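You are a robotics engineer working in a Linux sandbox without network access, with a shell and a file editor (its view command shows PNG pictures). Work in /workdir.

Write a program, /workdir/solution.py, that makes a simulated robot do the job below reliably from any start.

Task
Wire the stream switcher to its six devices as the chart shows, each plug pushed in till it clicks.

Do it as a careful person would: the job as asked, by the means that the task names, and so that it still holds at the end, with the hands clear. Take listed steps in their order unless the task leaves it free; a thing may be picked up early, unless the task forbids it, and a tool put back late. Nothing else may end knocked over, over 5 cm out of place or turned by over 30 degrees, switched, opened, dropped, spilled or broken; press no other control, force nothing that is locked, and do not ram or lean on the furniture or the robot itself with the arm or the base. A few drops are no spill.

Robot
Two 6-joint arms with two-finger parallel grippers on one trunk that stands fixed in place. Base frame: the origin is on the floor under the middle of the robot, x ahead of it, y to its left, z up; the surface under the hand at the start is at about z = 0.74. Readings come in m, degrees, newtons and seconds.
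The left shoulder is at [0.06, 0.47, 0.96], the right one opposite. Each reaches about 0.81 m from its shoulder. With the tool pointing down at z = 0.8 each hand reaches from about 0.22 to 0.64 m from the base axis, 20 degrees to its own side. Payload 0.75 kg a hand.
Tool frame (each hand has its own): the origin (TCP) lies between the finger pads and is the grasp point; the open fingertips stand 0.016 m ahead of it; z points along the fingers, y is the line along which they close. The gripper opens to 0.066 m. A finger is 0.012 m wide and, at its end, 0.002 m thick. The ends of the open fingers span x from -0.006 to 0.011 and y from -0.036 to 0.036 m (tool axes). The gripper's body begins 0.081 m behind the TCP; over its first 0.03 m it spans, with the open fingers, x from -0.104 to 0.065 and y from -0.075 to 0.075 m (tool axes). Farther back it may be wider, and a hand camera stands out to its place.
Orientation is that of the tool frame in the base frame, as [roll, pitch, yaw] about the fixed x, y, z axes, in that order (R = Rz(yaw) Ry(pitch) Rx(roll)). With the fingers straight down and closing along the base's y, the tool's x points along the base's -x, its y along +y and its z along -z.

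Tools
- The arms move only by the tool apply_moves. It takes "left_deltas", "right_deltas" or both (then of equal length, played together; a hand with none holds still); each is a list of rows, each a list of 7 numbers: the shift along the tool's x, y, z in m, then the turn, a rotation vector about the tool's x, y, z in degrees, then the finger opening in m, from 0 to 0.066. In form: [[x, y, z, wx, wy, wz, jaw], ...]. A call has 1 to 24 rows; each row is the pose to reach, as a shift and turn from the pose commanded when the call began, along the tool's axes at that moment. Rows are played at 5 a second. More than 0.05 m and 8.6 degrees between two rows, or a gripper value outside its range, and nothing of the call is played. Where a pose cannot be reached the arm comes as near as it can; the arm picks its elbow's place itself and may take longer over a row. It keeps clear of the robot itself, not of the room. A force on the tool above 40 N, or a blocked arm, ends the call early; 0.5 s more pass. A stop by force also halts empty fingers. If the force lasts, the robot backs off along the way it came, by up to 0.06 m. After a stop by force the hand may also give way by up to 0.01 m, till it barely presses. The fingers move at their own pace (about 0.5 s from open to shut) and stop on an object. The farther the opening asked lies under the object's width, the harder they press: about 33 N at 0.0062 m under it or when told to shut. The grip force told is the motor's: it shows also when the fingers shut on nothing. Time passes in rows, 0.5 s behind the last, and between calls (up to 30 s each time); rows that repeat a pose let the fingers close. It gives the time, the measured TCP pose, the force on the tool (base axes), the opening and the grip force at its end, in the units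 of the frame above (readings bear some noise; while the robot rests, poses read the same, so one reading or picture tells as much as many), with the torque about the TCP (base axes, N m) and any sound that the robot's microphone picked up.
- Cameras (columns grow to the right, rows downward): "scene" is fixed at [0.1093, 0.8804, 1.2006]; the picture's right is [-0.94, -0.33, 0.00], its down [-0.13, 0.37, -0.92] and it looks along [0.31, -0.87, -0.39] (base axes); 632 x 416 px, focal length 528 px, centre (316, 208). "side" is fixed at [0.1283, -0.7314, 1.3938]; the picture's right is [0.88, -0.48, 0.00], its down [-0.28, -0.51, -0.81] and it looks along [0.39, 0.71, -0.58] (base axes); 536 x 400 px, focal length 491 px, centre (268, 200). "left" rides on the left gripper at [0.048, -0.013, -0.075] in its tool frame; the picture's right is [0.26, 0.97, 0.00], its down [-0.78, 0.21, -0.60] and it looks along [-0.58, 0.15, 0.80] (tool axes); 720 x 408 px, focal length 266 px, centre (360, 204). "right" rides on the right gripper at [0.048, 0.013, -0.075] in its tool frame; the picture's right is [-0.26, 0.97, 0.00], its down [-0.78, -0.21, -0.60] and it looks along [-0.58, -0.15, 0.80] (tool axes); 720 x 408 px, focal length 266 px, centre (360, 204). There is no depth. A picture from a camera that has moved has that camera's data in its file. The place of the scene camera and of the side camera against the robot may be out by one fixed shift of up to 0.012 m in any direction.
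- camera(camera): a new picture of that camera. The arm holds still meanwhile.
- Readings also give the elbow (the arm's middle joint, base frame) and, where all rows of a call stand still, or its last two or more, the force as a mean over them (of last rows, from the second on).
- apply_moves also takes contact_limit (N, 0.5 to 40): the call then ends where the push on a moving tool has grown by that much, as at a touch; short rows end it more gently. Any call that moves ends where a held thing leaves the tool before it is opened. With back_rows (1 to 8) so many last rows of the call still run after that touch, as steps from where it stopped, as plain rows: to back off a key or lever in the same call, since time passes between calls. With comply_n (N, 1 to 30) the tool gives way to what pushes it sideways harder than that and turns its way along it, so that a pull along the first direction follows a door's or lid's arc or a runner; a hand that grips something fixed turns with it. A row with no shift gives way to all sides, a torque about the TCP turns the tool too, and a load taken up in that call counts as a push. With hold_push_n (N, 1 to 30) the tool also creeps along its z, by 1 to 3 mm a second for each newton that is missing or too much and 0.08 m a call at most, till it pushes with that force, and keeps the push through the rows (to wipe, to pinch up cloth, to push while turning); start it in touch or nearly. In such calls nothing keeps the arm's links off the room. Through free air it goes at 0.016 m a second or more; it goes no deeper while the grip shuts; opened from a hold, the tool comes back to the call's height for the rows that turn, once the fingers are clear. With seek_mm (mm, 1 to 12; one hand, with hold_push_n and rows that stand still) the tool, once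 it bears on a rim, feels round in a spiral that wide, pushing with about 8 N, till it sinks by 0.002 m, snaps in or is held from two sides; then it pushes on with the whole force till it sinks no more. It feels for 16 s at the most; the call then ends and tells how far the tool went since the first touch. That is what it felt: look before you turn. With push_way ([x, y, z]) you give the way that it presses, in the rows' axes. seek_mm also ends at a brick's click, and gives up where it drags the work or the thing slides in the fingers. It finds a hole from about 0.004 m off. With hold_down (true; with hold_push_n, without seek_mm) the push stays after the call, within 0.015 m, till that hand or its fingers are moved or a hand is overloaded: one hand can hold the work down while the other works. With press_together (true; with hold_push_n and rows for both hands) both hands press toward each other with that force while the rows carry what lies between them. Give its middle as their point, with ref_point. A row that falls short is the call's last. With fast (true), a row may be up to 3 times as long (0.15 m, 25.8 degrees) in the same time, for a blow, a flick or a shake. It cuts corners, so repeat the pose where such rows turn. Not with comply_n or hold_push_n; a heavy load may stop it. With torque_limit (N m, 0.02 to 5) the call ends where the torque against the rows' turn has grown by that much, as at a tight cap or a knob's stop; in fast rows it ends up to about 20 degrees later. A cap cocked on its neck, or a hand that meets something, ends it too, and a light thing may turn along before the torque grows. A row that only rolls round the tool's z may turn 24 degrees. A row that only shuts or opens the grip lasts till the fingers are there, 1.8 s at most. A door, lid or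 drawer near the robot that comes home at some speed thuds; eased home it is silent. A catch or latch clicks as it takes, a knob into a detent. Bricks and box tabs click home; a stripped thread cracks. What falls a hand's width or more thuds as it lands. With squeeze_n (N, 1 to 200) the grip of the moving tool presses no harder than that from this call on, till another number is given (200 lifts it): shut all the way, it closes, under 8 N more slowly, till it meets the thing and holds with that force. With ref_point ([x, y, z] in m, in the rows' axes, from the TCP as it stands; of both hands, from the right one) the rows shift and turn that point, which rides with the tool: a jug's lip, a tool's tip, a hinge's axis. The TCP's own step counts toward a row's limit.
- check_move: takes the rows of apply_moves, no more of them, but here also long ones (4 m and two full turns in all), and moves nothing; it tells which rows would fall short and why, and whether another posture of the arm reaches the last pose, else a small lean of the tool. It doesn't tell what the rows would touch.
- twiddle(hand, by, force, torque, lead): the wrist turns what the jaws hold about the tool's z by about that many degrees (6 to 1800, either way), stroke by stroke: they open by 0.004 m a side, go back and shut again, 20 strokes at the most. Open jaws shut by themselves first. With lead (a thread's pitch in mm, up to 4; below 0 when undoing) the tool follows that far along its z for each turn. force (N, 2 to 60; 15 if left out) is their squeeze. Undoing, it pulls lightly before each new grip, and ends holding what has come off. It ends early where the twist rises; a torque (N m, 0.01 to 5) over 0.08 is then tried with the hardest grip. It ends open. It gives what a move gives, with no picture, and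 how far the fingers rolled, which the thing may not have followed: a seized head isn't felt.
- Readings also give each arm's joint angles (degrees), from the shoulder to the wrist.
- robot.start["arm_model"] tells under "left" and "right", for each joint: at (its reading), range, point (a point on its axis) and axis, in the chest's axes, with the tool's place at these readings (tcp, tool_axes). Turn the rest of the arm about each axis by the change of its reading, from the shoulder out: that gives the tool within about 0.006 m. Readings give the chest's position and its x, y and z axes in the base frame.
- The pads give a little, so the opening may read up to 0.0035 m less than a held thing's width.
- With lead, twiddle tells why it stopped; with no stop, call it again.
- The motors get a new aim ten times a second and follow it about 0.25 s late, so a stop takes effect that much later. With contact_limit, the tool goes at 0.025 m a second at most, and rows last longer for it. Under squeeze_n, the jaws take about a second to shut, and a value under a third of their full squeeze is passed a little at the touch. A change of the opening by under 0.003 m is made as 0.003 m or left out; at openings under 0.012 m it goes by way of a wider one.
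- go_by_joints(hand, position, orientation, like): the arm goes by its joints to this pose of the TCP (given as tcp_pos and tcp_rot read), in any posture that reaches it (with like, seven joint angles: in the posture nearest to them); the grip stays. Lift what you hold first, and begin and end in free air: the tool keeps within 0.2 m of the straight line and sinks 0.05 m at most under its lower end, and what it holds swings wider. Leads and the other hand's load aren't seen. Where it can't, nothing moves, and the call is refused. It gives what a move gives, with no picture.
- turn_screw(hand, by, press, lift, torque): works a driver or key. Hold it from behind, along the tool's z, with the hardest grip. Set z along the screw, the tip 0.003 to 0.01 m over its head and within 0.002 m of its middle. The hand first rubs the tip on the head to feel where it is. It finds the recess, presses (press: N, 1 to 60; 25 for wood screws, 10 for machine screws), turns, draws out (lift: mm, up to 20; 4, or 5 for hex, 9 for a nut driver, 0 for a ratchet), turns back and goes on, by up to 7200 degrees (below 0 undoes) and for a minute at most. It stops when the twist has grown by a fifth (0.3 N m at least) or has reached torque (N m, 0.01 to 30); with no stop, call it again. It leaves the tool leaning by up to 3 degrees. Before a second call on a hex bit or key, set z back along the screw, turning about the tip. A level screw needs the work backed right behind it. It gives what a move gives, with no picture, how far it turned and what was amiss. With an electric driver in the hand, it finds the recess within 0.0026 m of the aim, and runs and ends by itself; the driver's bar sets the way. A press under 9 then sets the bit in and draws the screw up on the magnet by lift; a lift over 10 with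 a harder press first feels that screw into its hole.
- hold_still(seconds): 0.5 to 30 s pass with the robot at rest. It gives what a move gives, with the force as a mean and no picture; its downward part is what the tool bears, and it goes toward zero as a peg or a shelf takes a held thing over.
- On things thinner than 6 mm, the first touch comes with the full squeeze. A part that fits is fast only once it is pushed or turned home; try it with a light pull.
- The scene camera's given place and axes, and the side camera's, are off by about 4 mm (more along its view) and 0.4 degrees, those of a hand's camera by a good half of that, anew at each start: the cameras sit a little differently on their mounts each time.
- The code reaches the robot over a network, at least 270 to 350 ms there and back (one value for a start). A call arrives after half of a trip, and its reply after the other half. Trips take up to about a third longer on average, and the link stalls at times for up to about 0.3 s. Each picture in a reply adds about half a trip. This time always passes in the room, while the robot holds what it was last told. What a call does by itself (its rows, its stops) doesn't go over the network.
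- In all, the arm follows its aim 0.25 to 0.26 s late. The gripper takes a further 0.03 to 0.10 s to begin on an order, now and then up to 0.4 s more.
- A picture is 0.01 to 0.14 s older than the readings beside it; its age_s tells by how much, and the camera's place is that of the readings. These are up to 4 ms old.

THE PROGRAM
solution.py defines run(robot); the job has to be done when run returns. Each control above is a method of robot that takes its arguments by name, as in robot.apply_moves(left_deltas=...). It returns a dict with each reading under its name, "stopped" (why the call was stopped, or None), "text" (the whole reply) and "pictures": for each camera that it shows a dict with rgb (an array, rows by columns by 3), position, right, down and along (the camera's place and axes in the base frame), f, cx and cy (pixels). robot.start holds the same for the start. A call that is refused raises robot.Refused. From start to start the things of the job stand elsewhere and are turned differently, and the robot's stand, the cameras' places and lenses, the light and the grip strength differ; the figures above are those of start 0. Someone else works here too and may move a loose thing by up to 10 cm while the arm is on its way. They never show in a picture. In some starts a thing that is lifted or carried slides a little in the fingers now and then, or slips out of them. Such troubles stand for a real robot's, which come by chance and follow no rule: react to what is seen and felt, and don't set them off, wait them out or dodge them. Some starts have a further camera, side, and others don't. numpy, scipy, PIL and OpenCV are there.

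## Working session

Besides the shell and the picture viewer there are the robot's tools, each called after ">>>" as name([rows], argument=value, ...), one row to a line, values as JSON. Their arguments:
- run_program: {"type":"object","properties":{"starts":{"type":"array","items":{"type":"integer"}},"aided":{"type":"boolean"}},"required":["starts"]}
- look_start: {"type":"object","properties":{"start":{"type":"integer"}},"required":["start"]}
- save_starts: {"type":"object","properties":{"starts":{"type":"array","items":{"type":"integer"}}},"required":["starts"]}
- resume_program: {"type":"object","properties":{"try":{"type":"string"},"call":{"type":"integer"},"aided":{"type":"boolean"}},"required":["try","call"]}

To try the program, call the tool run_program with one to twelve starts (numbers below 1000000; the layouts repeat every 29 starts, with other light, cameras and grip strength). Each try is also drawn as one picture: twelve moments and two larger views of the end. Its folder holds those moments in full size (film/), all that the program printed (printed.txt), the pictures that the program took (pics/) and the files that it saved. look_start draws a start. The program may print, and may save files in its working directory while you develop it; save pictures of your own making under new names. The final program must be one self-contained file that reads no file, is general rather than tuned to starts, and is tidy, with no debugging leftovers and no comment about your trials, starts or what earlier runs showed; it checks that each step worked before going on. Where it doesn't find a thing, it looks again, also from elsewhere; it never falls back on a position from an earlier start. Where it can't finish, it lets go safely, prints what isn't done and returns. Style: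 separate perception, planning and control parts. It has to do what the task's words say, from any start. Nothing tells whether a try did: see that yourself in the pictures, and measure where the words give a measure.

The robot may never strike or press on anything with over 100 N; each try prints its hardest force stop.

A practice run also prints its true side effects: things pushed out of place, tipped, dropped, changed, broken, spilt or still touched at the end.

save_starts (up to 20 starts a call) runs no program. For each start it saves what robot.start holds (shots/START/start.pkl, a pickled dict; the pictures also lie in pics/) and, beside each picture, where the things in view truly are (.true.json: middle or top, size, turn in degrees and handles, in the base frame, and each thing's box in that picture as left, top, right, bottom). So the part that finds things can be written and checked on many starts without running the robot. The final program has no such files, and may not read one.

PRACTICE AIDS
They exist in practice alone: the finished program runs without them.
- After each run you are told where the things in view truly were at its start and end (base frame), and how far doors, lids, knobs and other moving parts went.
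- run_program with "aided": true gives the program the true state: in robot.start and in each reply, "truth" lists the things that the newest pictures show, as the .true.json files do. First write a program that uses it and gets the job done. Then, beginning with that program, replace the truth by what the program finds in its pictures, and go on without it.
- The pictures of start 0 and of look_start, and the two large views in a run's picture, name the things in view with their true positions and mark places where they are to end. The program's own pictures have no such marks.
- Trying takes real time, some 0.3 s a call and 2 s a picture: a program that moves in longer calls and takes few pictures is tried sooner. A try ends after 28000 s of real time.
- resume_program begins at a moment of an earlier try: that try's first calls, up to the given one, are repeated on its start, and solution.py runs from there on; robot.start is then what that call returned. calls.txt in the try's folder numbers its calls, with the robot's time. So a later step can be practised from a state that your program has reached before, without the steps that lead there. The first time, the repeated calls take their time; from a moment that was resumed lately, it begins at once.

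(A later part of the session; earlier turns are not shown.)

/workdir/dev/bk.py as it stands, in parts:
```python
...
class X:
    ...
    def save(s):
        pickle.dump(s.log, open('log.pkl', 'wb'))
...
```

```bash
cd /workdir && cat src/p6*.py
```

```text
# ---------------------------------------------------------------- planning: grips

Grip = namedtuple("Grip", "hand lean back")

PINCH = MM * np.array([3.5, 0, 11])
FINGER_END = MM * np.array([8.4, 0, 16.5])
HAND_BODY = np.array(list(product(np.linspace(-0.104, 0.065, 8), (-0.075, 0, 0.075), (-0.081,))))
FINGER_FRONTS = MM * np.array([(x, side * y, z) for x, y, z in ((-2.5, 15, 17), (-11, 23, -3), (-20, 30, -23))
                               for side in (1, -1)])
WRIST = np.array([0, 0, -0.2])
LEANS = np.arange(10, 47, 3) * DEG
BEST_LEAN = 31 * DEG
# Distances from a plug's front at which it can be held, with what each costs.
BACKS = {18 * MM: 0, 24 * MM: 0.7, 12 * MM: 1, 28 * MM: 2}
GRIPS = [Grip(*grip) for grip in product(HANDS, LEANS, BACKS)]
CORD_GRIPS = [Grip(hand, lean * DEG, 0) for hand, lean in product(HANDS, (25, 10, 0, 40))]
CARRY_HEIGHT = TABLE + 55 * MM
PLUG_ROOM = 27 * MM


def tool_at(x, y, z, lean=0.0, heading=0.0):
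    return level((x, y, z), heading) @ leaning(lean)


def grip_pose(colour, grip):
    """The tool in the frame of a plug that it holds, with its fingers ending just over the plug's underside."""
    turn = leaning(grip.lean)
    height = -CHART[colour].body[2] * MM / 2 + 1.5 * MM - place(turn, FINGER_END)[2]
    return frame((-grip.back - place(turn, PINCH)[0], 0, height)) @ turn


def hover_pose(pose, distance):
    return pose @ frame((0, 0, -distance))


def reach_margin(survey, hand, pose):
    """How far the joints are from their limits and the wrist from turning over; below 0 if out of reach."""
    chain = survey.chains[hand]
    joints, miss = survey.joints_for(hand, pose, chain.posture(pose))
    if miss > 0.5 * MM or abs(joints[5]) > 155 * DEG:
        return -1.0
    return min(chain.slack(joints), joints[4] - 10 * DEG, joints[3] + 110 * DEG, 55 * DEG - joints[3])


def within_reach(survey, hand, start, goal, margin=0.0):
    """The last pose in reach on the way from one pose to another."""
    poses = reversed(between(start, goal, 0.008))
    return next((pose for pose in poses if reach_margin(survey, hand, pose) > margin), start)


def is_clear(survey, pose):
    """Whether the hand stays over the table, the plugged-in leads and the boxes, and its fingers before the boxes."""
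    body, fingers = place(pose, HAND_BODY), place(pose, FINGER_FRONTS)
    behind = body[:, 0] - survey.fronts(body[:, 1])
    heights = np.select([behind > 0.025, behind > -0.008, behind > -0.06], [0.13, 0.058, 0.035], 0.015)
    return (body[:, 2] > TABLE + heights).all() and (fingers[:, 0] < survey.fronts(fingers[:, 1]) - 2 * MM).all()


def pose_cost(survey, hand, pose):
    """It is dear to bring a joint near its limit, or the wrist near the robot's trunk."""
    margin = reach_margin(survey, hand, pose) if is_clear(survey, pose) else -1
    if margin < 0:
        return np.inf
    return 3 * max(0, 1 - margin / (6 * DEG)) ** 2 + 100 * max(0, 0.21 - place(pose, WRIST)[0])


def grip_cost(grip):
    return BACKS.get(grip.back, 0) + ((grip.lean - BEST_LEAN) / (14 * DEG)) ** 2


def is_alike(first, second):
    return first.back == second.back and abs(first.lean - second.lean) < 4 * DEG


def pick_cost(survey, plug, grip):
    pose = flattened(plug).pose @ grip_pose(plug.colour, grip)
    cost = pose_cost(survey, grip.hand, pose)
    return cost if np.isinf(cost) else max(cost, pose_cost(survey, grip.hand, hover_pose(pose, 0.05)))


def taking_pose(survey, grip, plug):
    """The pose at which the fingers meet a plug: level or, if it rests askew, as far askew as the hand can follow."""
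    if plug.engaged:
        return seated(plug).pose
    flat, hold = flattened(plug), grip_pose(plug.colour, grip)
    rise = middle_of(plug)[2] - middle_of(flat)[2]
    pose = raised(flat.pose, rise * (rise > 2 * MM))
    tilt = untwist(inverse(pose) @ plug.pose)[3:5]
    if length(tilt) > 6 * DEG and plug.share > 0.85:
        ends = FINGER_END + np.outer((1, -1), (0, body_width(plug.colour) / 2 + 5 * MM, 0))
        for share in (1, 0.8, 0.6, 0.4, 0.2):
            askew = pose @ MIDDLE @ frame(turn=np.r_[share * tilt, 0]) @ inverse(MIDDLE)
            askew = raised(askew, max(0, TABLE + MM - place(askew @ hold, ends)[:, 2].min()))
            if pose_cost(survey, grip.hand, askew @ hold) < 2:
                return askew
    return pose


def finite(costs):
    return {key: cost for key, cost in costs.items() if np.isfinite(cost)}


def plugging_costs(survey, box, colour):
    """The grips with which a plug can be pushed home in a box that may yet slide back, with their costs."""
    costs = {}
    for grip in GRIPS:
        home, before, behind = (survey.socket(box, colour) @ frame((x, 0, 0)) @ grip_pose(colour, grip)
                                for x in (0, -0.05, 0.015))
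        cost = pose_cost(survey, grip.hand, home)
        if np.isfinite(cost):
            costs[grip] = (cost + grip_cost(grip) + pose_cost(survey, grip.hand, before)
                           + 2 * np.clip(1 - reach_margin(survey, grip.hand, behind) / (3 * DEG), 0, 3))
    return finite(costs)


def finger_room(obstacles, others, plug, back, width):
    """The cost of what lies in the fingers' way or would be shut in between them, and the best gap to leave."""
    along = np.arange(-12, 7) * MM - back
    shut_in = taken(others, plug, along[4:-2], np.arange(MM - width / 2, width / 2, MM)).sum() / 9
    options = []
    for gap, cost in ((7 * MM, 0), (4 * MM, 0.3), (2 * MM, 1)):
        strip = width / 2 + np.arange(1.5 * MM, gap + 3.5 * MM, MM)
        options.append((cost + shut_in + taken(obstacles, plug, along, np.r_[strip, -strip]).sum() / 12, gap))
    return min(options)


def crowding(obstacles, plug):
    """The cost of laying a plug down where other things lie."""
    along = np.arange(-(BODY + BOOT) * MM, tip_length(plug.colour), 2 * MM)
    return 30 * taken(obstacles, plug, along, np.arange(-24, 25, 2) * MM).mean()


def pull_distance(obstacles, plug, back):
    """How far a plug has to be drawn back to come out from under the cords that cross it."""
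    along = np.arange(-back, tip_length(plug.colour), MM)
    crossed = taken(obstacles, plug, along, np.arange(-3, 4) * MM).mean(0) > 0.4
    return along[-1] - along[crossed][0] + 5 * MM if crossed.sum() > 2 else 0.0


def view_pose(survey, hand, x, y, height, lean=0.0, heading=0.0):
    """A pose for looking or, if it is out of reach, the nearest one on the way to it."""
    easy = tool_at(0.36, SIDE[hand] * max(0.27, SIDE[hand] * y), TABLE + height)
    return within_reach(survey, hand, easy, tool_at(x, y, TABLE + height, lean, heading), 2 * DEG)


def view_over(survey, hand, x, y, height=0.17, lean=0.0):
    """A pose from which the hand's camera looks down on a place."""
    x = np.clip(x - 0.05, 0.26, survey.part("switcher")[0] - 0.12 + 0.14 * lean)
    return view_pose(survey, hand, x, y, height, lean)


# ---------------------------------------------------------------- planning: where the leads go

# A plug is taken with a grip, with a gap beside it, drawn back by a pull and brought to a box or a spot.
# With a grip for cords, plug and spot stand for the pinched place on a cord and for where it is dragged.
Step = namedtuple("Step", "plug grip gap pull box spot")


def cord_path(survey, colour):
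    """Points (x, y) along which a lead will lie once both its plugs are in."""
    sockets = [survey.socket(box, colour) for box in ("switcher", CHART[colour].device)]
    first, second = (place(socket, np.outer(np.linspace(0, -BODY - BOOT, 6), (MM, 0, 0)))[:, :2] for socket in sockets)
    chord, share = second[-1] - first[-1], np.linspace(0, 1, 50)[:, None]
    depth = np.sqrt(3 / 16 * max((CORD * MM) ** 2 - chord @ chord, 0))
    return np.vstack([first, first[-1] + share * chord - 4 * share * (1 - share) * [depth, 0], second])


def is_within(path, plug):
    return path[:, 1].min() < middle_of(plug)[1] < path[:, 1].max()


def is_endangered(path, plug, margin=0.0):
    """Whether a lead that comes to lie along a path would cover a plug or sweep over it."""
    points = place(plug.pose, np.outer(np.linspace(-BODY * MM, tip_length(plug.colour), 6), (1, 0, 0)))[:, :2]
    if length(points[:, None] - path).min() < body_width(plug.colour) / 2 + 0.014 + margin:
        return True
    bow = path[6:-6][np.argsort(path[6:-6, 1])]
    return is_within(path, plug) and points[0, 0] < np.interp(points[0, 1], bow[:, 1], bow[:, 0])


def must_cross(path, other):
    inside = [path[:, 1].min() < y < path[:, 1].max() for y in other[[0, -1], 1]]
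    return inside[0] != inside[1]


def clearings(table, path, colour):
    """A lead's plugs that should go aside before another lead is laid along a path, each with a stretch (y) to go to.

    Unless the two leads must cross, both plugs belong on one side of the path, or the leads get hooked.
    """
    plugs = table.loose[colour]
    ys = np.array([middle_of(plug)[1] for plug in plugs])
    if len(plugs) < 2 or must_cross(path, cord_path(table.survey, colour)):
        return [(plug, (y - 0.084, y + 0.084)) for plug, y in zip(plugs, ys) if is_endangered(path, plug)]
    border = min(path[[0, -1], 1], key=lambda y: abs(y - ys.mean()))
    side = np.sign(ys.mean() - border)
    (near, near_plug), (far, far_plug) = sorted(zip(side * (ys - border), plugs), key=lambda entry: entry[0])
    moves = []
    if near < 0 or is_endangered(path, near_plug):
        moves.append((near_plug, border + side * np.array([0.034, max(0.046, far - 0.022)])))
    if moves and far < 0.08 or is_endangered(path, far_plug):
        moves.insert(0, (far_plug, border + side * np.array([max(0.085, far - 0.06), max(0.11, far + 0.06)])))
    return moves


def lead_order(table, colours):
    """The order of some leads in which the fewest plugs go aside or get behind cords, least of all taut ones."""
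    harm = {}
    for first, later in permutations(colours, 2):
        path = cord_path(table.survey, first)
        tautness = np.ptp(path[:, 1]) / (CORD * MM)
        aside = sum(1 + 15 * abs(np.clip(middle_of(plug)[1], *sorted(stretch)) - middle_of(plug)[1])
                    for plug, stretch in clearings(table, path, later))
        behind = sum(is_within(path, plug) for plug in table.loose[later]) * (0.2 + 4 * tautness ** 4)
        harm[first, later] = aside + behind + 10 * (table.wanted(later) < table.wanted(first))
    return min(permutations(colours), key=lambda order: sum(harm[pair] for pair in combinations(order, 2)))


def moves_of(table, colour):
    """A lead's loose plugs with their boxes, in the best order: short ways first, and none past the other plug."""
    plugs = sorted(table.loose[colour], key=lambda plug: -middle_of(plug)[1])

    def cost(move):
        start, end = middle_of(move[0])[1], table.survey.socket(move[1], colour)[1, 3]
        return abs(end - start) + any((middle_of(plug)[1] - start) * (end - middle_of(plug)[1]) > 0 for plug in plugs)

    boxes = table.open_sockets(colour)
    return sorted((zip if len(plugs) == len(boxes) else product)(plugs, boxes), key=cost)


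class Handling:
    """Works out how one loose plug can be taken, and where it can be laid down."""

    def __init__(self, table, plug, history=()):
        """The history lists the grips used on this lead so far, each with what came of it."""
        self.table, self.survey, self.plug = table, table.survey, plug
        self.recent = [outcome for _, outcome in history[-2:]]
        self.slant = (0, 0, 50, -50)[sum(outcome == "dragged" for _, outcome in history) % 4] * DEG
        self.others, obstacles = table.obstacles(plug, own_cord=False), table.obstacles(plug)
        self.rooms = {back: finger_room(obstacles, self.others, plug, back, body_width(plug.colour)) for back in BACKS}
        failed = [grip for grip, outcome in history if outcome in ("missed", "failed")]
        self.picks = finite({grip: pick_cost(self.survey, plug, grip) + self.rooms[grip.back][0]
                             + sum(0.9 for old in failed if is_alike(old, grip)) for grip in GRIPS})

    def step(self, grip, box=None, spot=None):
        pull = pull_distance(self.others, self.plug, grip.back)
        return Step(self.plug, grip, self.rooms[grip.back][1], pull, box, spot)

    def drag(self, cord, dearest=np.inf):
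        """The step that draws the plug into the open by its cord, unless it costs more than so much."""
        pinches, seen = [], self.table.cords[self.plug.colour] * self.table.seen
        for distance, here in cord:
            room, gap = finger_room(self.others, self.others, here, 0, CORD_WIDTH * MM)
            cost = room + 15 * (distance - 0.04) + max(0, abs(heading_of(here.pose)) - 1)
            if cost < dearest and distance < 0.22 and cord_likeness(seen, here) > 0.3:
                pinches += [(cost + pick_cost(self.survey, here, grip) + grip_cost(grip) / 8, distance, here, grip, gap)
                            for grip in CORD_GRIPS]
        for cost, distance, here, grip, gap in sorted(pinches, key=lambda pinch: pinch[0])[:20]:
            spot = self.drag_end(here, distance, grip) if cost < dearest else None
            if spot:
                return Step(here, grip, gap, 0, None, spot)
        return None

    def drag_end(self, here, distance, grip):
        """Where a pinched cord is best drawn to, so that its plug trails into a free place."""
        colour, heading, ends = here.colour, heading_of(here.pose), []
        fixed = [place(self.survey.socket(*socket), (-(BODY + BOOT) * MM, 0, 0))
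                 for socket in self.survey.filled if socket[1] == colour]
        for way, pull in product(np.arange(-90, 91, 15) * DEG, (0.045, 0.07, 0.095, 0.13)):
            x, y, _ = end = place(level(here.pose[:3, 3], way), (-pull, 0, 0))
            span = (self.plug.pose[:3, 3] - end)[:2]
            trailing = lying(colour, *end[:2] + distance * span / length(span), np.arctan2(span[1], span[0]))
            if (length(span) > distance + 0.025 and x > 0.265 and trailing.pose[0, 3] > self.survey.fronts(y) - 0.18
                    and all(length(end - point) + distance < 0.39 for point in fixed)):
                bends = abs(way - self.slant) + abs(way - heading) / 2
                spot = lying(colour, x, y, heading + np.clip(way / 2 - heading, -70 * DEG, 70 * DEG))
                ends.append((crowding(self.others, trailing) + bends + 10 * pull, spot))
        ends.sort(key=lambda end: end[0])
        return next((spot for _, spot in ends if pick_cost(self.survey, spot, grip) < 3), None)

    def swing(self, cord):
        """The step that turns a plug toward the boxes by a pinch just behind it, with the hand facing either way."""
        options, heading = [], heading_of(self.plug.pose)
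        for (distance, here), about, grip in product(cord[1:3], (0, np.pi), CORD_GRIPS):
            room, gap = finger_room(self.others, self.others, here, 0, CORD_WIDTH * MM)
            x, y = here.pose[:2, 3]
            front = self.survey.fronts(y) - distance
            way = [lying(here.colour, x + share * (np.clip(x, front - 0.14, front - 0.09) - x), y,
                         heading_of(here.pose) + about - share * heading) for share in np.linspace(0, 1, 7)]
            cost = room + grip.lean + max(pick_cost(self.survey, pinch, grip) for pinch in way)
            options.append((cost, Step(way[0], grip, gap, 0, None, way[-1])))
        cost, step = min(options, key=lambda option: option[0])
        return step if np.isfinite(cost) else None

    def to_socket(self, box):
        """The next step toward a socket: into the open, to a spot where a better grip takes over, or straight there."""
        pushes = plugging_costs(self.survey, box, self.plug.colour)
        easiest = min(self.picks.values(), default=np.inf)
        cord = trace_cord(self.table, self.plug)
        if not self.picks:
            return self.drag(cord) or self.swing(cord)
        drag = self.recent != ["dragged"] * 2 and self.drag(cord, easiest - 4 + 8 * (self.recent == ["missed"] * 2))
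        if drag:
            return drag
        direct = {grip: self.picks[grip] + pushes[grip] for grip in self.picks if grip in pushes}
        grip = min(direct, key=direct.get, default=None)
        if pushes and (grip is None or direct[grip] > easiest + min(pushes.values()) + 4 and "laid" not in self.recent):
            return self.relay(box, sorted(pushes, key=pushes.get)[:2]) or grip and self.step(grip, box)
        return grip and self.step(grip, box)

    def relay(self, box, takers):
        """The step to a spot from which one of some grips can take the plug on, even if its cord turns it."""
        side, ends = SIDE[takers[0].hand], [middle_of(self.plug)[1], self.survey.socket(box, self.plug.colour)[1, 3]]
        stretch = min(*ends, 0.03 * side) - 0.05, max(*ends, 0.03 * side) + 0.05
        spots = [(cost + abs(heading), spot) for heading in (0, 20 * DEG * side)
                 for cost, spot in free_spots(self.table, self.plug, stretch, (0.05, 0.07, 0.09, 0.11, 0.13), heading)
                 if length(middle_of(spot) - middle_of(self.plug)) > 0.02]
        least = min(cost for cost, _ in spots)
        return (self.to_spot([spot for spot in spots if spot[0] < least + 4], takers, 30 * DEG)
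                or self.to_spot(spots, takers, 10 * DEG))

    def aside(self, stretch, paths=()):
        """The step to a spot within a stretch that is safe from the first of some paths, and if possible from all."""
        y = middle_of(self.plug)[1]
        others = np.array([middle_of(other)[1] for other in self.table.plugs() if other is not self.plug])
        spots = [(cost + sum(is_endangered(path, spot) for path in paths)
                  + 1.5 * ((others - y) * (spot.pose[1, 3] - others) > 0).sum(), spot)
                 for cost, spot in free_spots(self.table, self.plug, stretch, (0.015, 0.03, 0.045, 0.06))
                 if not (paths and is_endangered(paths[0], spot, 5 * MM))]
        return self.to_spot([spot for spot in spots if spot[0] < 4],
                            [Grip(hand, lean * DEG, 18 * MM) for hand, lean in product(HANDS, (31, 40))])

    def to_spot(self, spots, takers, turn=0.0):
        """The step to the cheapest of some spots at which one of some grips can take the plug, turned by so much."""
        firsts = sorted(self.picks, key=lambda grip: self.picks[grip] + grip_cost(grip) / 2)
        firsts = [grip for k, grip in enumerate(firsts) if all(grip[:2] != other[:2] for other in firsts[:k])]
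        for _, spot in sorted(spots, key=lambda entry: entry[0]):
            if any(self.can_take(spot, grip, turn) for grip in takers):
                for grip in firsts:
                    if pick_cost(self.survey, spot, grip) < 2:
                        return self.step(grip, spot=spot)
        return None

    def can_take(self, spot, grip, turn):
        side, (x, y) = SIDE[grip.hand], spot.pose[:2, 3]
        plugs = [lying(spot.colour, x, y - 0.015 * side, heading_of(spot.pose) + by) for by in {turn, -turn}]
        return all(pick_cost(self.survey, plug, grip) < 1.5 for plug in plugs)


def free_spots(table, plug, stretch, distances, heading=0.0):
    """Spots within a stretch (y), with the tip some distances before the boxes, each with its cost.

    It is dear to go past the lead's other plug, as that twists its loop, which then catches on other cords.
    """
    obstacles, start, spots = table.obstacles(plug, own_cord=False), middle_of(plug)[1], []
    twins = [middle_of(twin)[1] for twin in table.loose[plug.colour] if twin is not plug]
    for y, distance in product(np.linspace(*stretch, 2 + int(np.ptp(stretch) / 0.012)), distances):
        front = table.survey.fronts(y + np.array([-0.03, 0, 0.03])).min()
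        spot = lying(plug.colour, front - tip_length(plug.colour) - distance, y, heading)
        cost = crowding(obstacles, spot) + 5 * abs(y - start) + 8 * abs(distance - np.median(distances))
        spots.append((cost + sum(6 for twin in twins if np.sign(twin - start) * (twin - y) < 0.015), spot))
    return spots


def spot_near(table, plug, grip):
    """A free spot at which a plug that is held with a grip can be laid down near by."""
    y = middle_of(plug)[1]
    spots = free_spots(table, plug, (y - 0.048, y + 0.048), (0.04, 0.06, 0.08))
    return min(spots, key=lambda entry: entry[0] + min(pick_cost(table.survey, entry[1], grip), 20))[1]


def hop(table, row, way):
    """The step that brings the second of four plugs in a row between the last two, or that makes room for this."""
    _, hopper, hurdle, last = (way * middle_of(plug)[1] for plug in row)
    if last - hurdle > 2 * PLUG_ROOM:
        plug, stretch = row[1], (hurdle + PLUG_ROOM, last - PLUG_ROOM)
    elif last - hopper > 3 * PLUG_ROOM + 0.01:
        plug, stretch = row[2], (hopper + PLUG_ROOM, last - 2 * PLUG_ROOM - 0.01)
    else:
        plug, stretch = row[1], (last - 4.5 * PLUG_ROOM, last - 4 * PLUG_ROOM)
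    return Handling(table, plug).aside(way * np.array(stretch))
```

```bash
cd /workdir && cat src/p9*.py
```

```text
# ---------------------------------------------------------------- the job

class Scout:
    """Moves the hands' cameras about to find the boxes and the plugs, with one arm out at a time."""

    # Where the cameras are pointed till the switcher has been found: straight ahead, at arm's length.
    AHEAD = (0.52, 0.02, 0)
    # Views of the row of boxes: how far beside the switcher, height over the table, lean and heading (degrees).
    ROW_VIEWS = ((0.08, 0.16, 20, 0), (0.20, 0.16, 20, 0), (0.33, 0.16, 12, 0), (0.21, 0.12, 30, -15),
                 (0.10, 0.11, 38, 10))
    MORE_ROW_VIEWS = ((0.44, 0.15, 8, 0), (0.26, 0.13, 20, 0), (0.38, 0.13, 10, -10), (0.02, 0.13, 35, 0))

    def __init__(self, rig, table):
        self.rig, self.survey, self.table = rig, rig.survey, table
        self.busy = None

    def park(self, hand, aside=0.33):
        self.rig.arms[hand].anchor(tool_at(0.30, SIDE[hand] * aside, TABLE + 0.24))

    def arm(self, hand):
        """One arm to work with; the other gets out of its way."""
        if self.busy not in (None, hand):
            self.park(self.busy)
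        self.busy = hand
        return self.rig.arms[hand]

    def over(self, x, y, hand=None, height=0.17):
        """An arm brought to where its camera looks down on a place."""
        arm = self.arm(hand or (self.busy if abs(y) < 0.03 else "left" if y > 0 else "right"))
        arm.anchor(view_over(self.survey, arm.hand, x, y, height))
        return arm

    def view_table(self, x, y, hand=None, height=0.17):
        self.table.update(self.over(x, y, hand, height).look())

    def view_row(self, hand, views):
        """Look for the boxes; returns how many of the views bore out the arm's fix."""
        arm, survey, side, agreed = self.arm(hand), self.survey, SIDE[hand], 0
        for aside, height, lean, heading in views:
            x, y, _ = survey.part("switcher") if survey.known else self.AHEAD
            view = min(0.46, x - 0.07), y + side * aside, height, lean * DEG, side * heading * DEG
            with suppress(Stopped):
                arm.move(view_pose(survey, hand, *view), jaw=0.0)
            arm.rest()
            sight = arm.look()
            fits = max(sight.fits.values(), default=0) > 0.85
            if fits or hand not in survey.locked and survey.lock(sight):
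                survey.discover(sight, [box for box in BOXES if box not in survey.known])
            agreed += fits
        with suppress(Stopped):
            arm.move(raised(arm.pose, 0.04), jaw=OPEN)
        return agreed

    def take_bearings(self, hand):
        """Fix an arm on the row of boxes; a fix that the other views do not bear out is taken back."""
        survey = self.survey
        before = survey.estimate, survey.known, survey.locked
        for views in (self.ROW_VIEWS, self.ROW_VIEWS[::-1] + self.MORE_ROW_VIEWS, self.MORE_ROW_VIEWS[::-1] * 2):
            survey.estimate, survey.known, survey.locked = deepcopy(before)
            if self.view_row(hand, views) >= 2:
                return True
        return False

    def look_round(self):
        """Find the boxes and the plugs; tells whether both arms have their bearings."""
        survey = self.survey
        for hand, arm in self.rig.arms.items():
            for aside in (0.33, 0.39, 0.45):
                self.park(hand, aside)
                if survey.fit_fingers(arm.look()):
                    break
        for hand in HANDS:
            if not self.take_bearings(hand):
                return False
            x, y, _ = survey.part("switcher")
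            for aside in np.arange(0.06, SIDE[hand] * y + 0.46, 0.15):
                self.view_table(x - 0.09, SIDE[hand] * aside, hand)
        for hand, shift in product(reversed(HANDS), (0, 0.03)):
            if len(survey.known) < len(BOXES):
                self.view_row(hand, np.add(self.MORE_ROW_VIEWS, (shift, shift / 2, 0, 0)))
        return True

    def find_hooks(self):
        """The pairs of leads, lying side by side, whose loops are hooked into one another."""
        table, hooks = self.table, []
        leads = sorted((colour for colour in CHART if table.loose[colour]), key=table.middle)
        for pair in zip(leads, leads[1:]):
            inner = min(product(*(table.loose[colour] for colour in pair)),
                        key=lambda plugs: abs(middle_of(plugs[0])[1] - middle_of(plugs[1])[1]))
            x, y, _ = np.mean([place(flattened(plug).pose, (-0.15, 0, 0)) for plug in inner], 0)
            hooks.append(hook_in(Plan(self.survey, self.over(x, y).look(), Plan.FLAT), pair))
        return [hook for hook in hooks if hook]

    def search(self, colour, attempt, most=None):
        """Look for a lead's missing plugs, beginning where one was last seen; tells whether all are found."""
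        (x, y, _), near = self.survey.part("switcher"), self.table.last_seen[colour]
        views = [(x - distance, y + aside + 0.04 * (attempt % 3))
                 for distance, aside in product((0.07, 0.18), np.arange(-0.48, 0.45, 0.12))]
        for view in sorted([near, *views], key=lambda view: length(view - near))[:most]:
            self.view_table(*view, None, (0.17, 0.13)[attempt % 2])
            if not self.table.misses(colour):
                return True
        return False

    def view_socket(self, box, colour):
        """The plug in a socket, or None; and whether the socket is seen to be open."""
        survey = self.survey
        arm = self.over(*survey.socket(box, colour)[:2, 3])
        for lean, aside, height in ((20, 0, 0.115), (12, 0.025, 0.115), (28, -0.025, 0.115), (5, 0, 0.15)):
            x, y = survey.socket(box, colour)[:2, 3]
            arm.move(view_over(survey, arm.hand, x - 0.02, y + aside, height, lean * DEG))
            sight = arm.look()
            seat = seat_of(survey, sight, box, colour) if sight.fits.get(box, 0) > 0.6 else (None, False)
            if not any(seat) and (refind_by_plug(survey, sight, box, colour) or survey.refind(sight, box, 0.88)):
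                seat = seat_of(survey, sight, box, colour)
            if any(seat):
                break
        return seat


class Job:
    """Plugs in one lead after another, then looks at every socket."""

    # After so many setbacks a lead waits for the others; after three times as many it is given up.
    PATIENCE = 7
    TIME_LIMIT = 2400

    def __init__(self, robot):
        self.rig = Rig(robot)
        self.survey, self.table = self.rig.survey, Table(self.rig.survey)
        self.scout = Scout(self.rig, self.table)
        # Sockets whose plug has clicked; may have been pulled since; is to be looked at now; is to be looked at last.
        self.home, self.tugged, self.doubtful, self.unchecked = set(), set(), set(), set()
        self.setbacks, self.presses, self.cleared, self.sought = Counter(), Counter(), Counter(), Counter()
        self.history = {colour: [] for colour in CHART}
        self.begun = None

    def arm_for(self, step):
        """The arm for a step, which leaves nothing on the table or in the sockets sure."""
        self.table.doubt_all()
        self.unchecked = set(self.survey.filled)
        if step.grip.hand != self.scout.busy:
            self.scout.over(*middle_of(step.plug)[:2], step.grip.hand)
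        return self.scout.arm(step.grip.hand)

    def perform(self, step):
        arm, colour, outcome = self.arm_for(step), step.plug.colour, "missed"
        try:
            if step.grip in CORD_GRIPS:
                outcome = "dragged"
                drag(arm, step)
                return
            grasp(arm, step)
            lift(arm, step.pull)
            self.table.forget(step.plug)
            outcome = "failed"
            if step.spot:
                lay_down(arm, step.spot)
                self.table.loose[colour].append(step.spot)
                outcome = "laid"
            else:
                plugging = Plugging(arm, step.box)
                plugging.run()
                self.note_plugged((step.box, colour), plugging.clicked)
                outcome = "plugged"
        except Reversed:
            self.table.turn_round(step.plug)
        except Setback as setback:
            self.recover(arm, step, isinstance(setback, Caught))
        finally:
            self.history[colour].append((step.grip, outcome))
            self.setbacks[colour] += {"plugged": 0, "laid": 0.25, "dragged": 0.5}.get(outcome, 1)
            let_go(arm)

    def note_plugged(self, socket, clicked):
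        self.survey.filled.add(socket)
        self.unchecked.add(socket)
        (self.home if clicked else self.doubtful).add(socket)

    def recover(self, arm, step, snagged):
        """Lay down a plug that is still held: on a free spot near by or, if it is caught, where it is."""
        if arm.held is None:
            return
        plug = shifted(arm.held, arm.pose)
        spot, (x, y, _) = flattened(plug), middle_of(plug)
        self.table.forget(step.plug)
        if not holds(arm, plug.colour):
            if step.box and length(tip_of(plug)[:3, 3] - self.survey.socket(step.box, plug.colour)[:3, 3]) < 0.035:
                self.note_plugged((step.box, plug.colour), False)
                self.table.last_seen[plug.colour] = np.array([x, y])
                return
        else:
            with suppress(Setback):
                if not snagged:
                    spot = spot_near(self.table, plug, step.grip)
                    carry(arm, spot.pose)
                elif tip_of(plug)[0, 3] > self.survey.fronts(y) - 0.015:
                    spot = shifted(spot, frame((self.survey.fronts(y) - 0.025 - tip_of(plug)[0, 3], 0, 0)))
                lower(arm, spot)
        self.table.loose[plug.colour].append(spot)

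    def check(self, socket):
        """Look at a plug that should be home; push it on if it is not, and note it if it is out."""
        box, colour = socket
        plug, is_open = self.scout.view_socket(box, colour)
        trusted = socket in self.home - self.tugged
        self.tugged.discard(socket)
        if plug is None:
            if is_open or not trusted:
                self.survey.filled.discard(socket)
                self.home.discard(socket)
                self.table.last_seen[colour] = self.survey.socket(box, colour)[:2, 3] - [0.04, 0]
                self.setbacks[colour] += 1
            return
        gap = -place(inverse(self.survey.socket(box, colour)), plug.pose[:3, 3])[0]
        if gap > (1.8 + 0.2 * self.presses[socket]) * MM:
            self.home.discard(socket)
        elif self.presses[socket]:
            self.home.add(socket)
        if socket not in self.home and self.presses[socket] < 4:
            self.presses[socket] += 1
            self.doubtful.add(socket)
            self.press_home(plug, box, 14 if trusted else 24)

    def press_home(self, plug, box, force):
        pushes = plugging_costs(self.survey, box, plug.colour)
        if not pushes:
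            return
        step = Step(plug, min(pushes, key=pushes.get), 5 * MM, 0, box, None)
        arm = self.arm_for(step)
        try:
            grasp(arm, step)
            plugging = Plugging(arm, box)
            plugging.finish(force)
            if plugging.clicked:
                self.home.add((box, plug.colour))
        finally:
            let_go(arm)

    def uncover(self, colour):
        """Draw a plug that is nowhere to be seen from under what covers it, by the cord from its lead's other end."""
        table = self.table
        for socket in [socket for socket in self.survey.filled if socket[1] == colour]:
            plug, cord = far_end(trace_cord(table, Plug(colour, self.survey.socket(*socket), engaged=True)))
            step = Handling(table, plug, self.history[colour]).drag(cord)
            if step:
                table.last_seen[colour] = middle_of(step.spot)[:2]
                self.perform(step)
        table.doubt_all()

    def find(self, colour):
        """Search for a lead's plugs if one is missing; tells whether all are known."""
        found = not self.table.misses(colour) or self.scout.search(colour, int(self.setbacks[colour]))
        self.setbacks[colour] += 1.5 * (not found)
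        return found

    def refresh(self, plugs):
        """Look again at the nearest of some plugs that may have moved; tells whether there was any."""
        stale = [plug for plug in plugs if not self.table.is_fresh(plug)]
        if stale:
            plug = min(stale, key=lambda plug: abs(middle_of(plug)[1] - self.rig.arms[self.scout.busy].pose[1, 3]))
            self.scout.view_table(*middle_of(plug)[:2])
            if not self.table.is_fresh(plug):
                self.table.forget(plug)
        return bool(stale)

    def unhook(self, upper, lower):
        """Part two hooked leads: the upper one's inner plug hops over the lower one's, and then that one over it."""
        table, hopped = self.table, False
        way = np.sign(table.middle(lower) - table.middle(upper))
        for _ in range(24):
            if not (self.find(upper) and self.find(lower)):
                return
            row = sorted(table.loose[upper] + table.loose[lower], key=lambda plug: way * middle_of(plug)[1])
            if self.refresh(row):
                continue
            mixed = row[1].colour == lower
            if (row[0].colour, row[3].colour) != (upper, lower) or hopped and not mixed:
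                return
            hopped, step = mixed, hop(table, row, way)
            if not step:
                return
            self.perform(step)

    def work_on(self, colour, later):
        """One step for a lead: find its plugs, clear the way of its cord, or bring a plug on."""
        table = self.table
        if not self.find(colour) and not table.loose[colour]:
            return self.uncover(colour)
        for lead in later:
            if table.misses(lead) and self.sought[colour, lead] < 3:
                self.sought[colour, lead] += 1 if self.scout.search(lead, 1, 4) else 3
                return
        paths = [cord_path(self.survey, lead) for lead in (colour, *later)]
        moves = [move for lead in later for move in clearings(table, paths[0], lead)
                 if self.cleared[colour, lead] < 4]
        near = [plug for lead in later for plug in table.loose[lead] if is_endangered(paths[0], plug, 0.02)]
        if self.refresh(table.loose[colour] + near + [move[0] for move in moves]):
            return
        for plug, stretch in moves:
            self.cleared[colour, plug.colour] += 1
            step = Handling(table, plug).aside(stretch, paths[:1 + later.index(plug.colour)])
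            if step:
                return self.perform(step)
        for plug, box in moves_of(table, colour):
            step = Handling(table, plug, self.history[colour]).to_socket(box)
            if step:
                self.begun = colour
                return self.perform(step)
        self.setbacks[colour] += 2
        table.doubt_all()

    def advance(self):
        """Do the next thing that is due; tells whether there was any."""
        if self.rig.heard.pop("pop", 0):
            self.doubtful |= self.survey.filled
            self.tugged |= self.survey.filled
        rounds = {colour: self.setbacks[colour] // self.PATIENCE for colour, lead in CHART.items()
                  if self.table.wanted(colour) and lead.device in self.survey.known}
        colours = [colour for colour in rounds if rounds[colour] == min(*rounds.values(), 2)]
        due = self.doubtful or not colours and self.unchecked
        if due:
            here = self.rig.arms[self.scout.busy].pose[1, 3]
            socket = min(due, key=lambda socket: abs(self.survey.socket(*socket)[1, 3] - here))
            self.doubtful.discard(socket)
            self.unchecked.discard(socket)
            with suppress(Setback):
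                self.check(socket)
        elif colours:
            first, *later = sorted(lead_order(self.table, colours), key=lambda colour: colour != self.begun)
            try:
                self.work_on(first, later + [colour for colour in rounds if colour not in colours])
            except Setback:
                self.setbacks[first] += 1
        else:
            return False
        return True

    def run(self):
        try:
            if self.scout.look_round():
                with suppress(Setback):
                    for hook in self.scout.find_hooks():
                        self.unhook(*hook)
                while self.rig.reply["time"] < self.TIME_LIMIT and self.advance():
                    pass
        except Setback as setback:
            print(f"The work cannot go on: {setback}.")
        finally:
            for hand, arm in self.rig.arms.items():
                let_go(arm)
                with suppress(Setback):
                    self.scout.park(hand)
            for box, colour in SOCKETS:
                if (box, colour) not in self.home:
                    print(f"Not done: the {colour} lead is not clicked into the {box}.")


def run(robot):
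    Job(robot).run()
```

```bash
cd /workdir && cat dev/last.py; cat dev/t56.py; ls runs | tail -30; ls runs/026_start1007 | head -20; cat src/p2*.py
```

```text
import sys,glob,cv2,numpy as np
from PIL import Image
cols,scale=int(sys.argv[1]),float(sys.argv[2]); tiles=[]
for a in sys.argv[3:]:
    run,sl=a.split(':',1)
    F=sorted(f for f in glob.glob(f'/workdir/runs/{run}/pics/*.png') if not f.split('/')[-1].startswith('000')); F.sort(key=lambda f:int(f.split('/')[-1].split('_')[0]))
    idx=eval(f'np.r_[{sl}]')
    for i in idx:
        t=cv2.resize(np.array(Image.open(F[i]).convert('RGB')),None,fx=scale,fy=scale,interpolation=cv2.INTER_AREA)
        cv2.putText(t,run[9:]+' '+F[i].split('/')[-1][:-4],(2,12),0,0.42,(255,255,0),1); tiles.append(t)
    print(run,len(F))
while len(tiles)%cols: tiles.append(np.zeros_like(tiles[0]))
Image.fromarray(np.vstack([np.hstack(tiles[i:i+cols]) for i in range(0,len(tiles),cols)])).save('/workdir/view/a.png')
from lib import *
tb=table_at('024_start141',134)
row=sorted(tb.loose['yellow']+tb.loose['white'],key=lambda p:-middle_of(p)[1])
print([(p.colour,(middle_of(p)*1e3).round()) for p in row])
way=-1
_, hopper, hurdle, last = (way * middle_of(plug)[1] for plug in row)
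st=way*np.array((hurdle+PLUG_ROOM,last-PLUG_ROOM)); print(st)
H=Handling(tb,row[1]); print(len(H.picks))
ob=tb.obstacles(row[1],own_cord=False)
for c,s in free_spots(tb,row[1],st,(0.015,0.03,0.045,0.06)): print(round(c,2),round(crowding(ob,s),2),(s.pose[:2,3]*1e3).round())
print(hop(tb,row,way))
024_start63
024_start68
024_start75
024_start79
024_start95
024_start99
025_start290
025_start320
025_start350
025_start381
025_start412
025_start442
025_start473
025_start504
025_start535
025_start567
025_start598
025_start628
026_start1006
026_start1007
026_start1008
026_start1009
026_start1010
026_start1011
026_start1012
026_start1013
026_start1014
026_start1015
026_start1016
026_start1017
calls.txt
film
film.png
pics
printed.txt
solution.py


# ---------------------------------------------------------------- what the things look like
# A box's frame lies in the middle of its socket plate, a plug's frame in the front face of its
# body; x is the way that a plug goes in, z is up. Sizes here are in millimetres.

TABLE = 0.74
SOCKET_HEIGHT = TABLE + 23 * MM
PLATE_HEIGHT = 32.6
ROUTER_FRONT = 33.3
PORT_PITCH = 42

Lead = namedtuple("Lead", "device port socket body tip")
CHART = {
    "yellow": Lead("router", 0, (13.0, 8.9), (34, 16, 13), (13, 11.7, 8)),
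    "red": Lead("camera", 1, (15.1, 5.65), (34, 20, 12), (9, 14, 4.5)),
    "purple": Lead("mic", 2, (7.13,), (34, 14, 14), (30, 6.3)),
    "white": Lead("monitor", 3, (15.1, 5.65), (34, 20, 12), (9, 14, 4.5)),
    "blue": Lead("speaker", 4, (4.17,), (34, 12, 12), (14, 3.5)),
    "green": Lead("power", 5, (6.24,), (34, 13, 13), (9.5, 5.5)),
}
BODY, BOOT, CORD, CORD_WIDTH = 34, 10, 405, 6
HUES = {"yellow": (46, 0.72), "red": (2, 0.68), "purple": (268, 0.52), "blue": (222, 0.63), "green": (126, 0.51)}
PLATE_WIDTH = {"switcher": 252, "router": 84, "camera": 77.6, "mic": 67.3,
               "monitor": 104.2, "speaker": 72.3, "power": 63.9}
CASINGS = {"speaker": "blue", "power": "green"}
BOXES = tuple(PLATE_WIDTH)
SOCKETS = [(box, colour) for colour, lead in CHART.items() for box in ("switcher", lead.device)]

# One finger as convex pieces in the tool frame, with y counted outward from its pad.
FINGER = [MM * np.array(piece) for piece in (
    [(8.4, 0.1, 16), (8.1, 1.8, 16.5), (-1.5, 0, 15.6), (-2.5, 2, 17),
     (17.6, 3.5, -40.5), (19.4, 25.4, -39), (-22.8, 5.8, -44), (-28.5, 22, -42)],
    [(27, 5, -45), (28, 23, -46), (28, 27, -51), (25, 28, -56), (19, 28, -59), (0, 6, -50), (0, 28, -50)],
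    [(19, 28, -58), (19, 6, -58), (19, 28, -70), (19, 6, -70), (-22, 6, -44), (-22, 28, -70), (-22, 8, -70)])]


def finger_pieces(jaw):
    return [(piece + [0, jaw / 2, 0]) * [1, side, 1] for piece in FINGER for side in (1, -1)]


def section(size, x=0.0, y=0.0):
    """Rim of a rectangle (width, height) or a circle (diameter,) that stands across the x axis."""
    if len(size) == 1:
        angles = np.arange(24) * np.pi / 12
        rim = np.c_[np.cos(angles), np.sin(angles)] * size[0] / 2
    else:
        across = np.linspace(-0.5, 0.5, 2 + int(size[0] / 20))
        rim = np.array(list(product(across, (-0.5, 0.5)))) * size
    return MM * np.c_[np.full(len(rim), x), rim + [y, 0]]


def rounded_block(size, radius):
    """Points on a block with round edges that reaches back from x = 0."""
    ways = np.array([way for way in product((0, 1), repeat=3) if any(way)], float)
    corner = np.array(size) / 2 - radius + radius * ways / length(ways)[:, None]
    return MM * (np.vstack([corner * signs for signs in product((1, -1), repeat=3)]) - [size[0] / 2, 0, 0])


def socket_offsets(box):
    """Sideways place (mm) of each lead's socket on a box."""
    if box == "switcher":
        return {colour: (2.5 - lead.port) * PORT_PITCH for colour, lead in CHART.items()}
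    return {colour: 0.0 for colour, lead in CHART.items() if lead.device == box}


def socket_area(colour):
    size = np.array(CHART[colour].socket) * MM
    return size.prod() if len(size) == 2 else np.pi / 4 * size[0] ** 2


def plug_pieces(colour):
    """Body, boot and tip of a plug."""
    lead = CHART[colour]
    return (rounded_block(lead.body, 2),
            np.vstack([section((8.7,), -BODY), section((6.2,), -BODY - BOOT)]),
            np.vstack([section(lead.tip[1:]), section(lead.tip[1:], lead.tip[0] - 1),
                       section(np.subtract(lead.tip[1:], 1.2), lead.tip[0])]))


def tip_length(colour):
    return CHART[colour].tip[0] * MM


def body_width(colour):
    return CHART[colour].body[1] * MM
```

```bash
cd /workdir && ls runs/026_start1007/film; ls runs/026_start1007/pics | tail -20; tail -5 runs/026_start1007/calls.txt | cut -c1-200; for r in runs/026_*; do echo $r $(tail -1 $r/calls.txt | cut -c1-60); done
```

```text
00_0s.png
01_45s.png
02_79s.png
03_131s.png
04_184s.png
05_286s.png
06_394s.png
07_569s.png
08_665s.png
09_823s.png
10_964s.png
11_1165s.png
798_right.json
798_right.png
801_right.json
801_right.png
806_left.json
806_left.png
809_left.json
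809_left.png
812_left.json
812_left.png
815_left.json
815_left.png
818_left.json
818_left.png
822_right.json
822_right.png
825_right.json
825_right.png
828_right.json
828_right.png
766 1159.2 s camera
767 1160.6 s go_by_joints
768 1162.3 s apply_moves
769 1163.4 s apply_moves
770 1165.3 s go_by_joints
runs/026_start1006 1126 1591.5 s go_by_joints
runs/026_start1007 770 1165.3 s go_by_joints
runs/026_start1008 819 1161.6 s go_by_joints
runs/026_start1009 945 1388.0 s go_by_joints
runs/026_start1010 849 1198.1 s go_by_joints
runs/026_start1011 1012 1512.2 s go_by_joints
runs/026_start1012 887 1266.5 s go_by_joints
runs/026_start1013 923 1382.7 s go_by_joints
runs/026_start1014 863 1330.6 s go_by_joints
runs/026_start1015 919 1336.1 s go_by_joints
runs/026_start1016 1432 2078.9 s go_by_joints
runs/026_start1017 811 1206.4 s go_by_joints
```

```bash
cd /workdir && cat > dev/green.py <<'E'
import sys,glob,cv2,numpy as np
from PIL import Image
tiles=[]
for run in sys.argv[1:]:
    F=sorted((f for f in glob.glob(f'/workdir/runs/{run}/pics/*.png') if not f.split('/')[-1].startswith('000')),key=lambda f:int(f.split('/')[-1].split('_')[0]))[-13:]
    sc=[]
    for f in F:
        im=np.array(Image.open(f).convert('RGB')); h=cv2.cvtColor(im,cv2.COLOR_RGB2HSV)
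        g=(abs(h[...,0].astype(int)-63)<12)&(h[...,1]>80)&(h[...,2]>40)
        sc.append(g[20:220,290:430].sum())
    for k in np.argsort(sc)[::-1][:3]:
        t=np.ascontiguousarray(np.array(Image.open(F[k]).convert('RGB'))[0:240,220:500])
        cv2.putText(t,run[9:]+' '+F[k].split('/')[-1][:-4],(2,12),0,0.42,(255,255,0),1); tiles.append(t)
cols=6
while len(tiles)%cols: tiles.append(np.zeros_like(tiles[0]))
Image.fromarray(np.vstack([np.hstack(tiles[i:i+cols]) for i in range(0,len(tiles),cols)])).save('/workdir/view/a.png')
E
python3 dev/green.py $(cd runs; ls -d 026_*)
```

```text
(no output)
```

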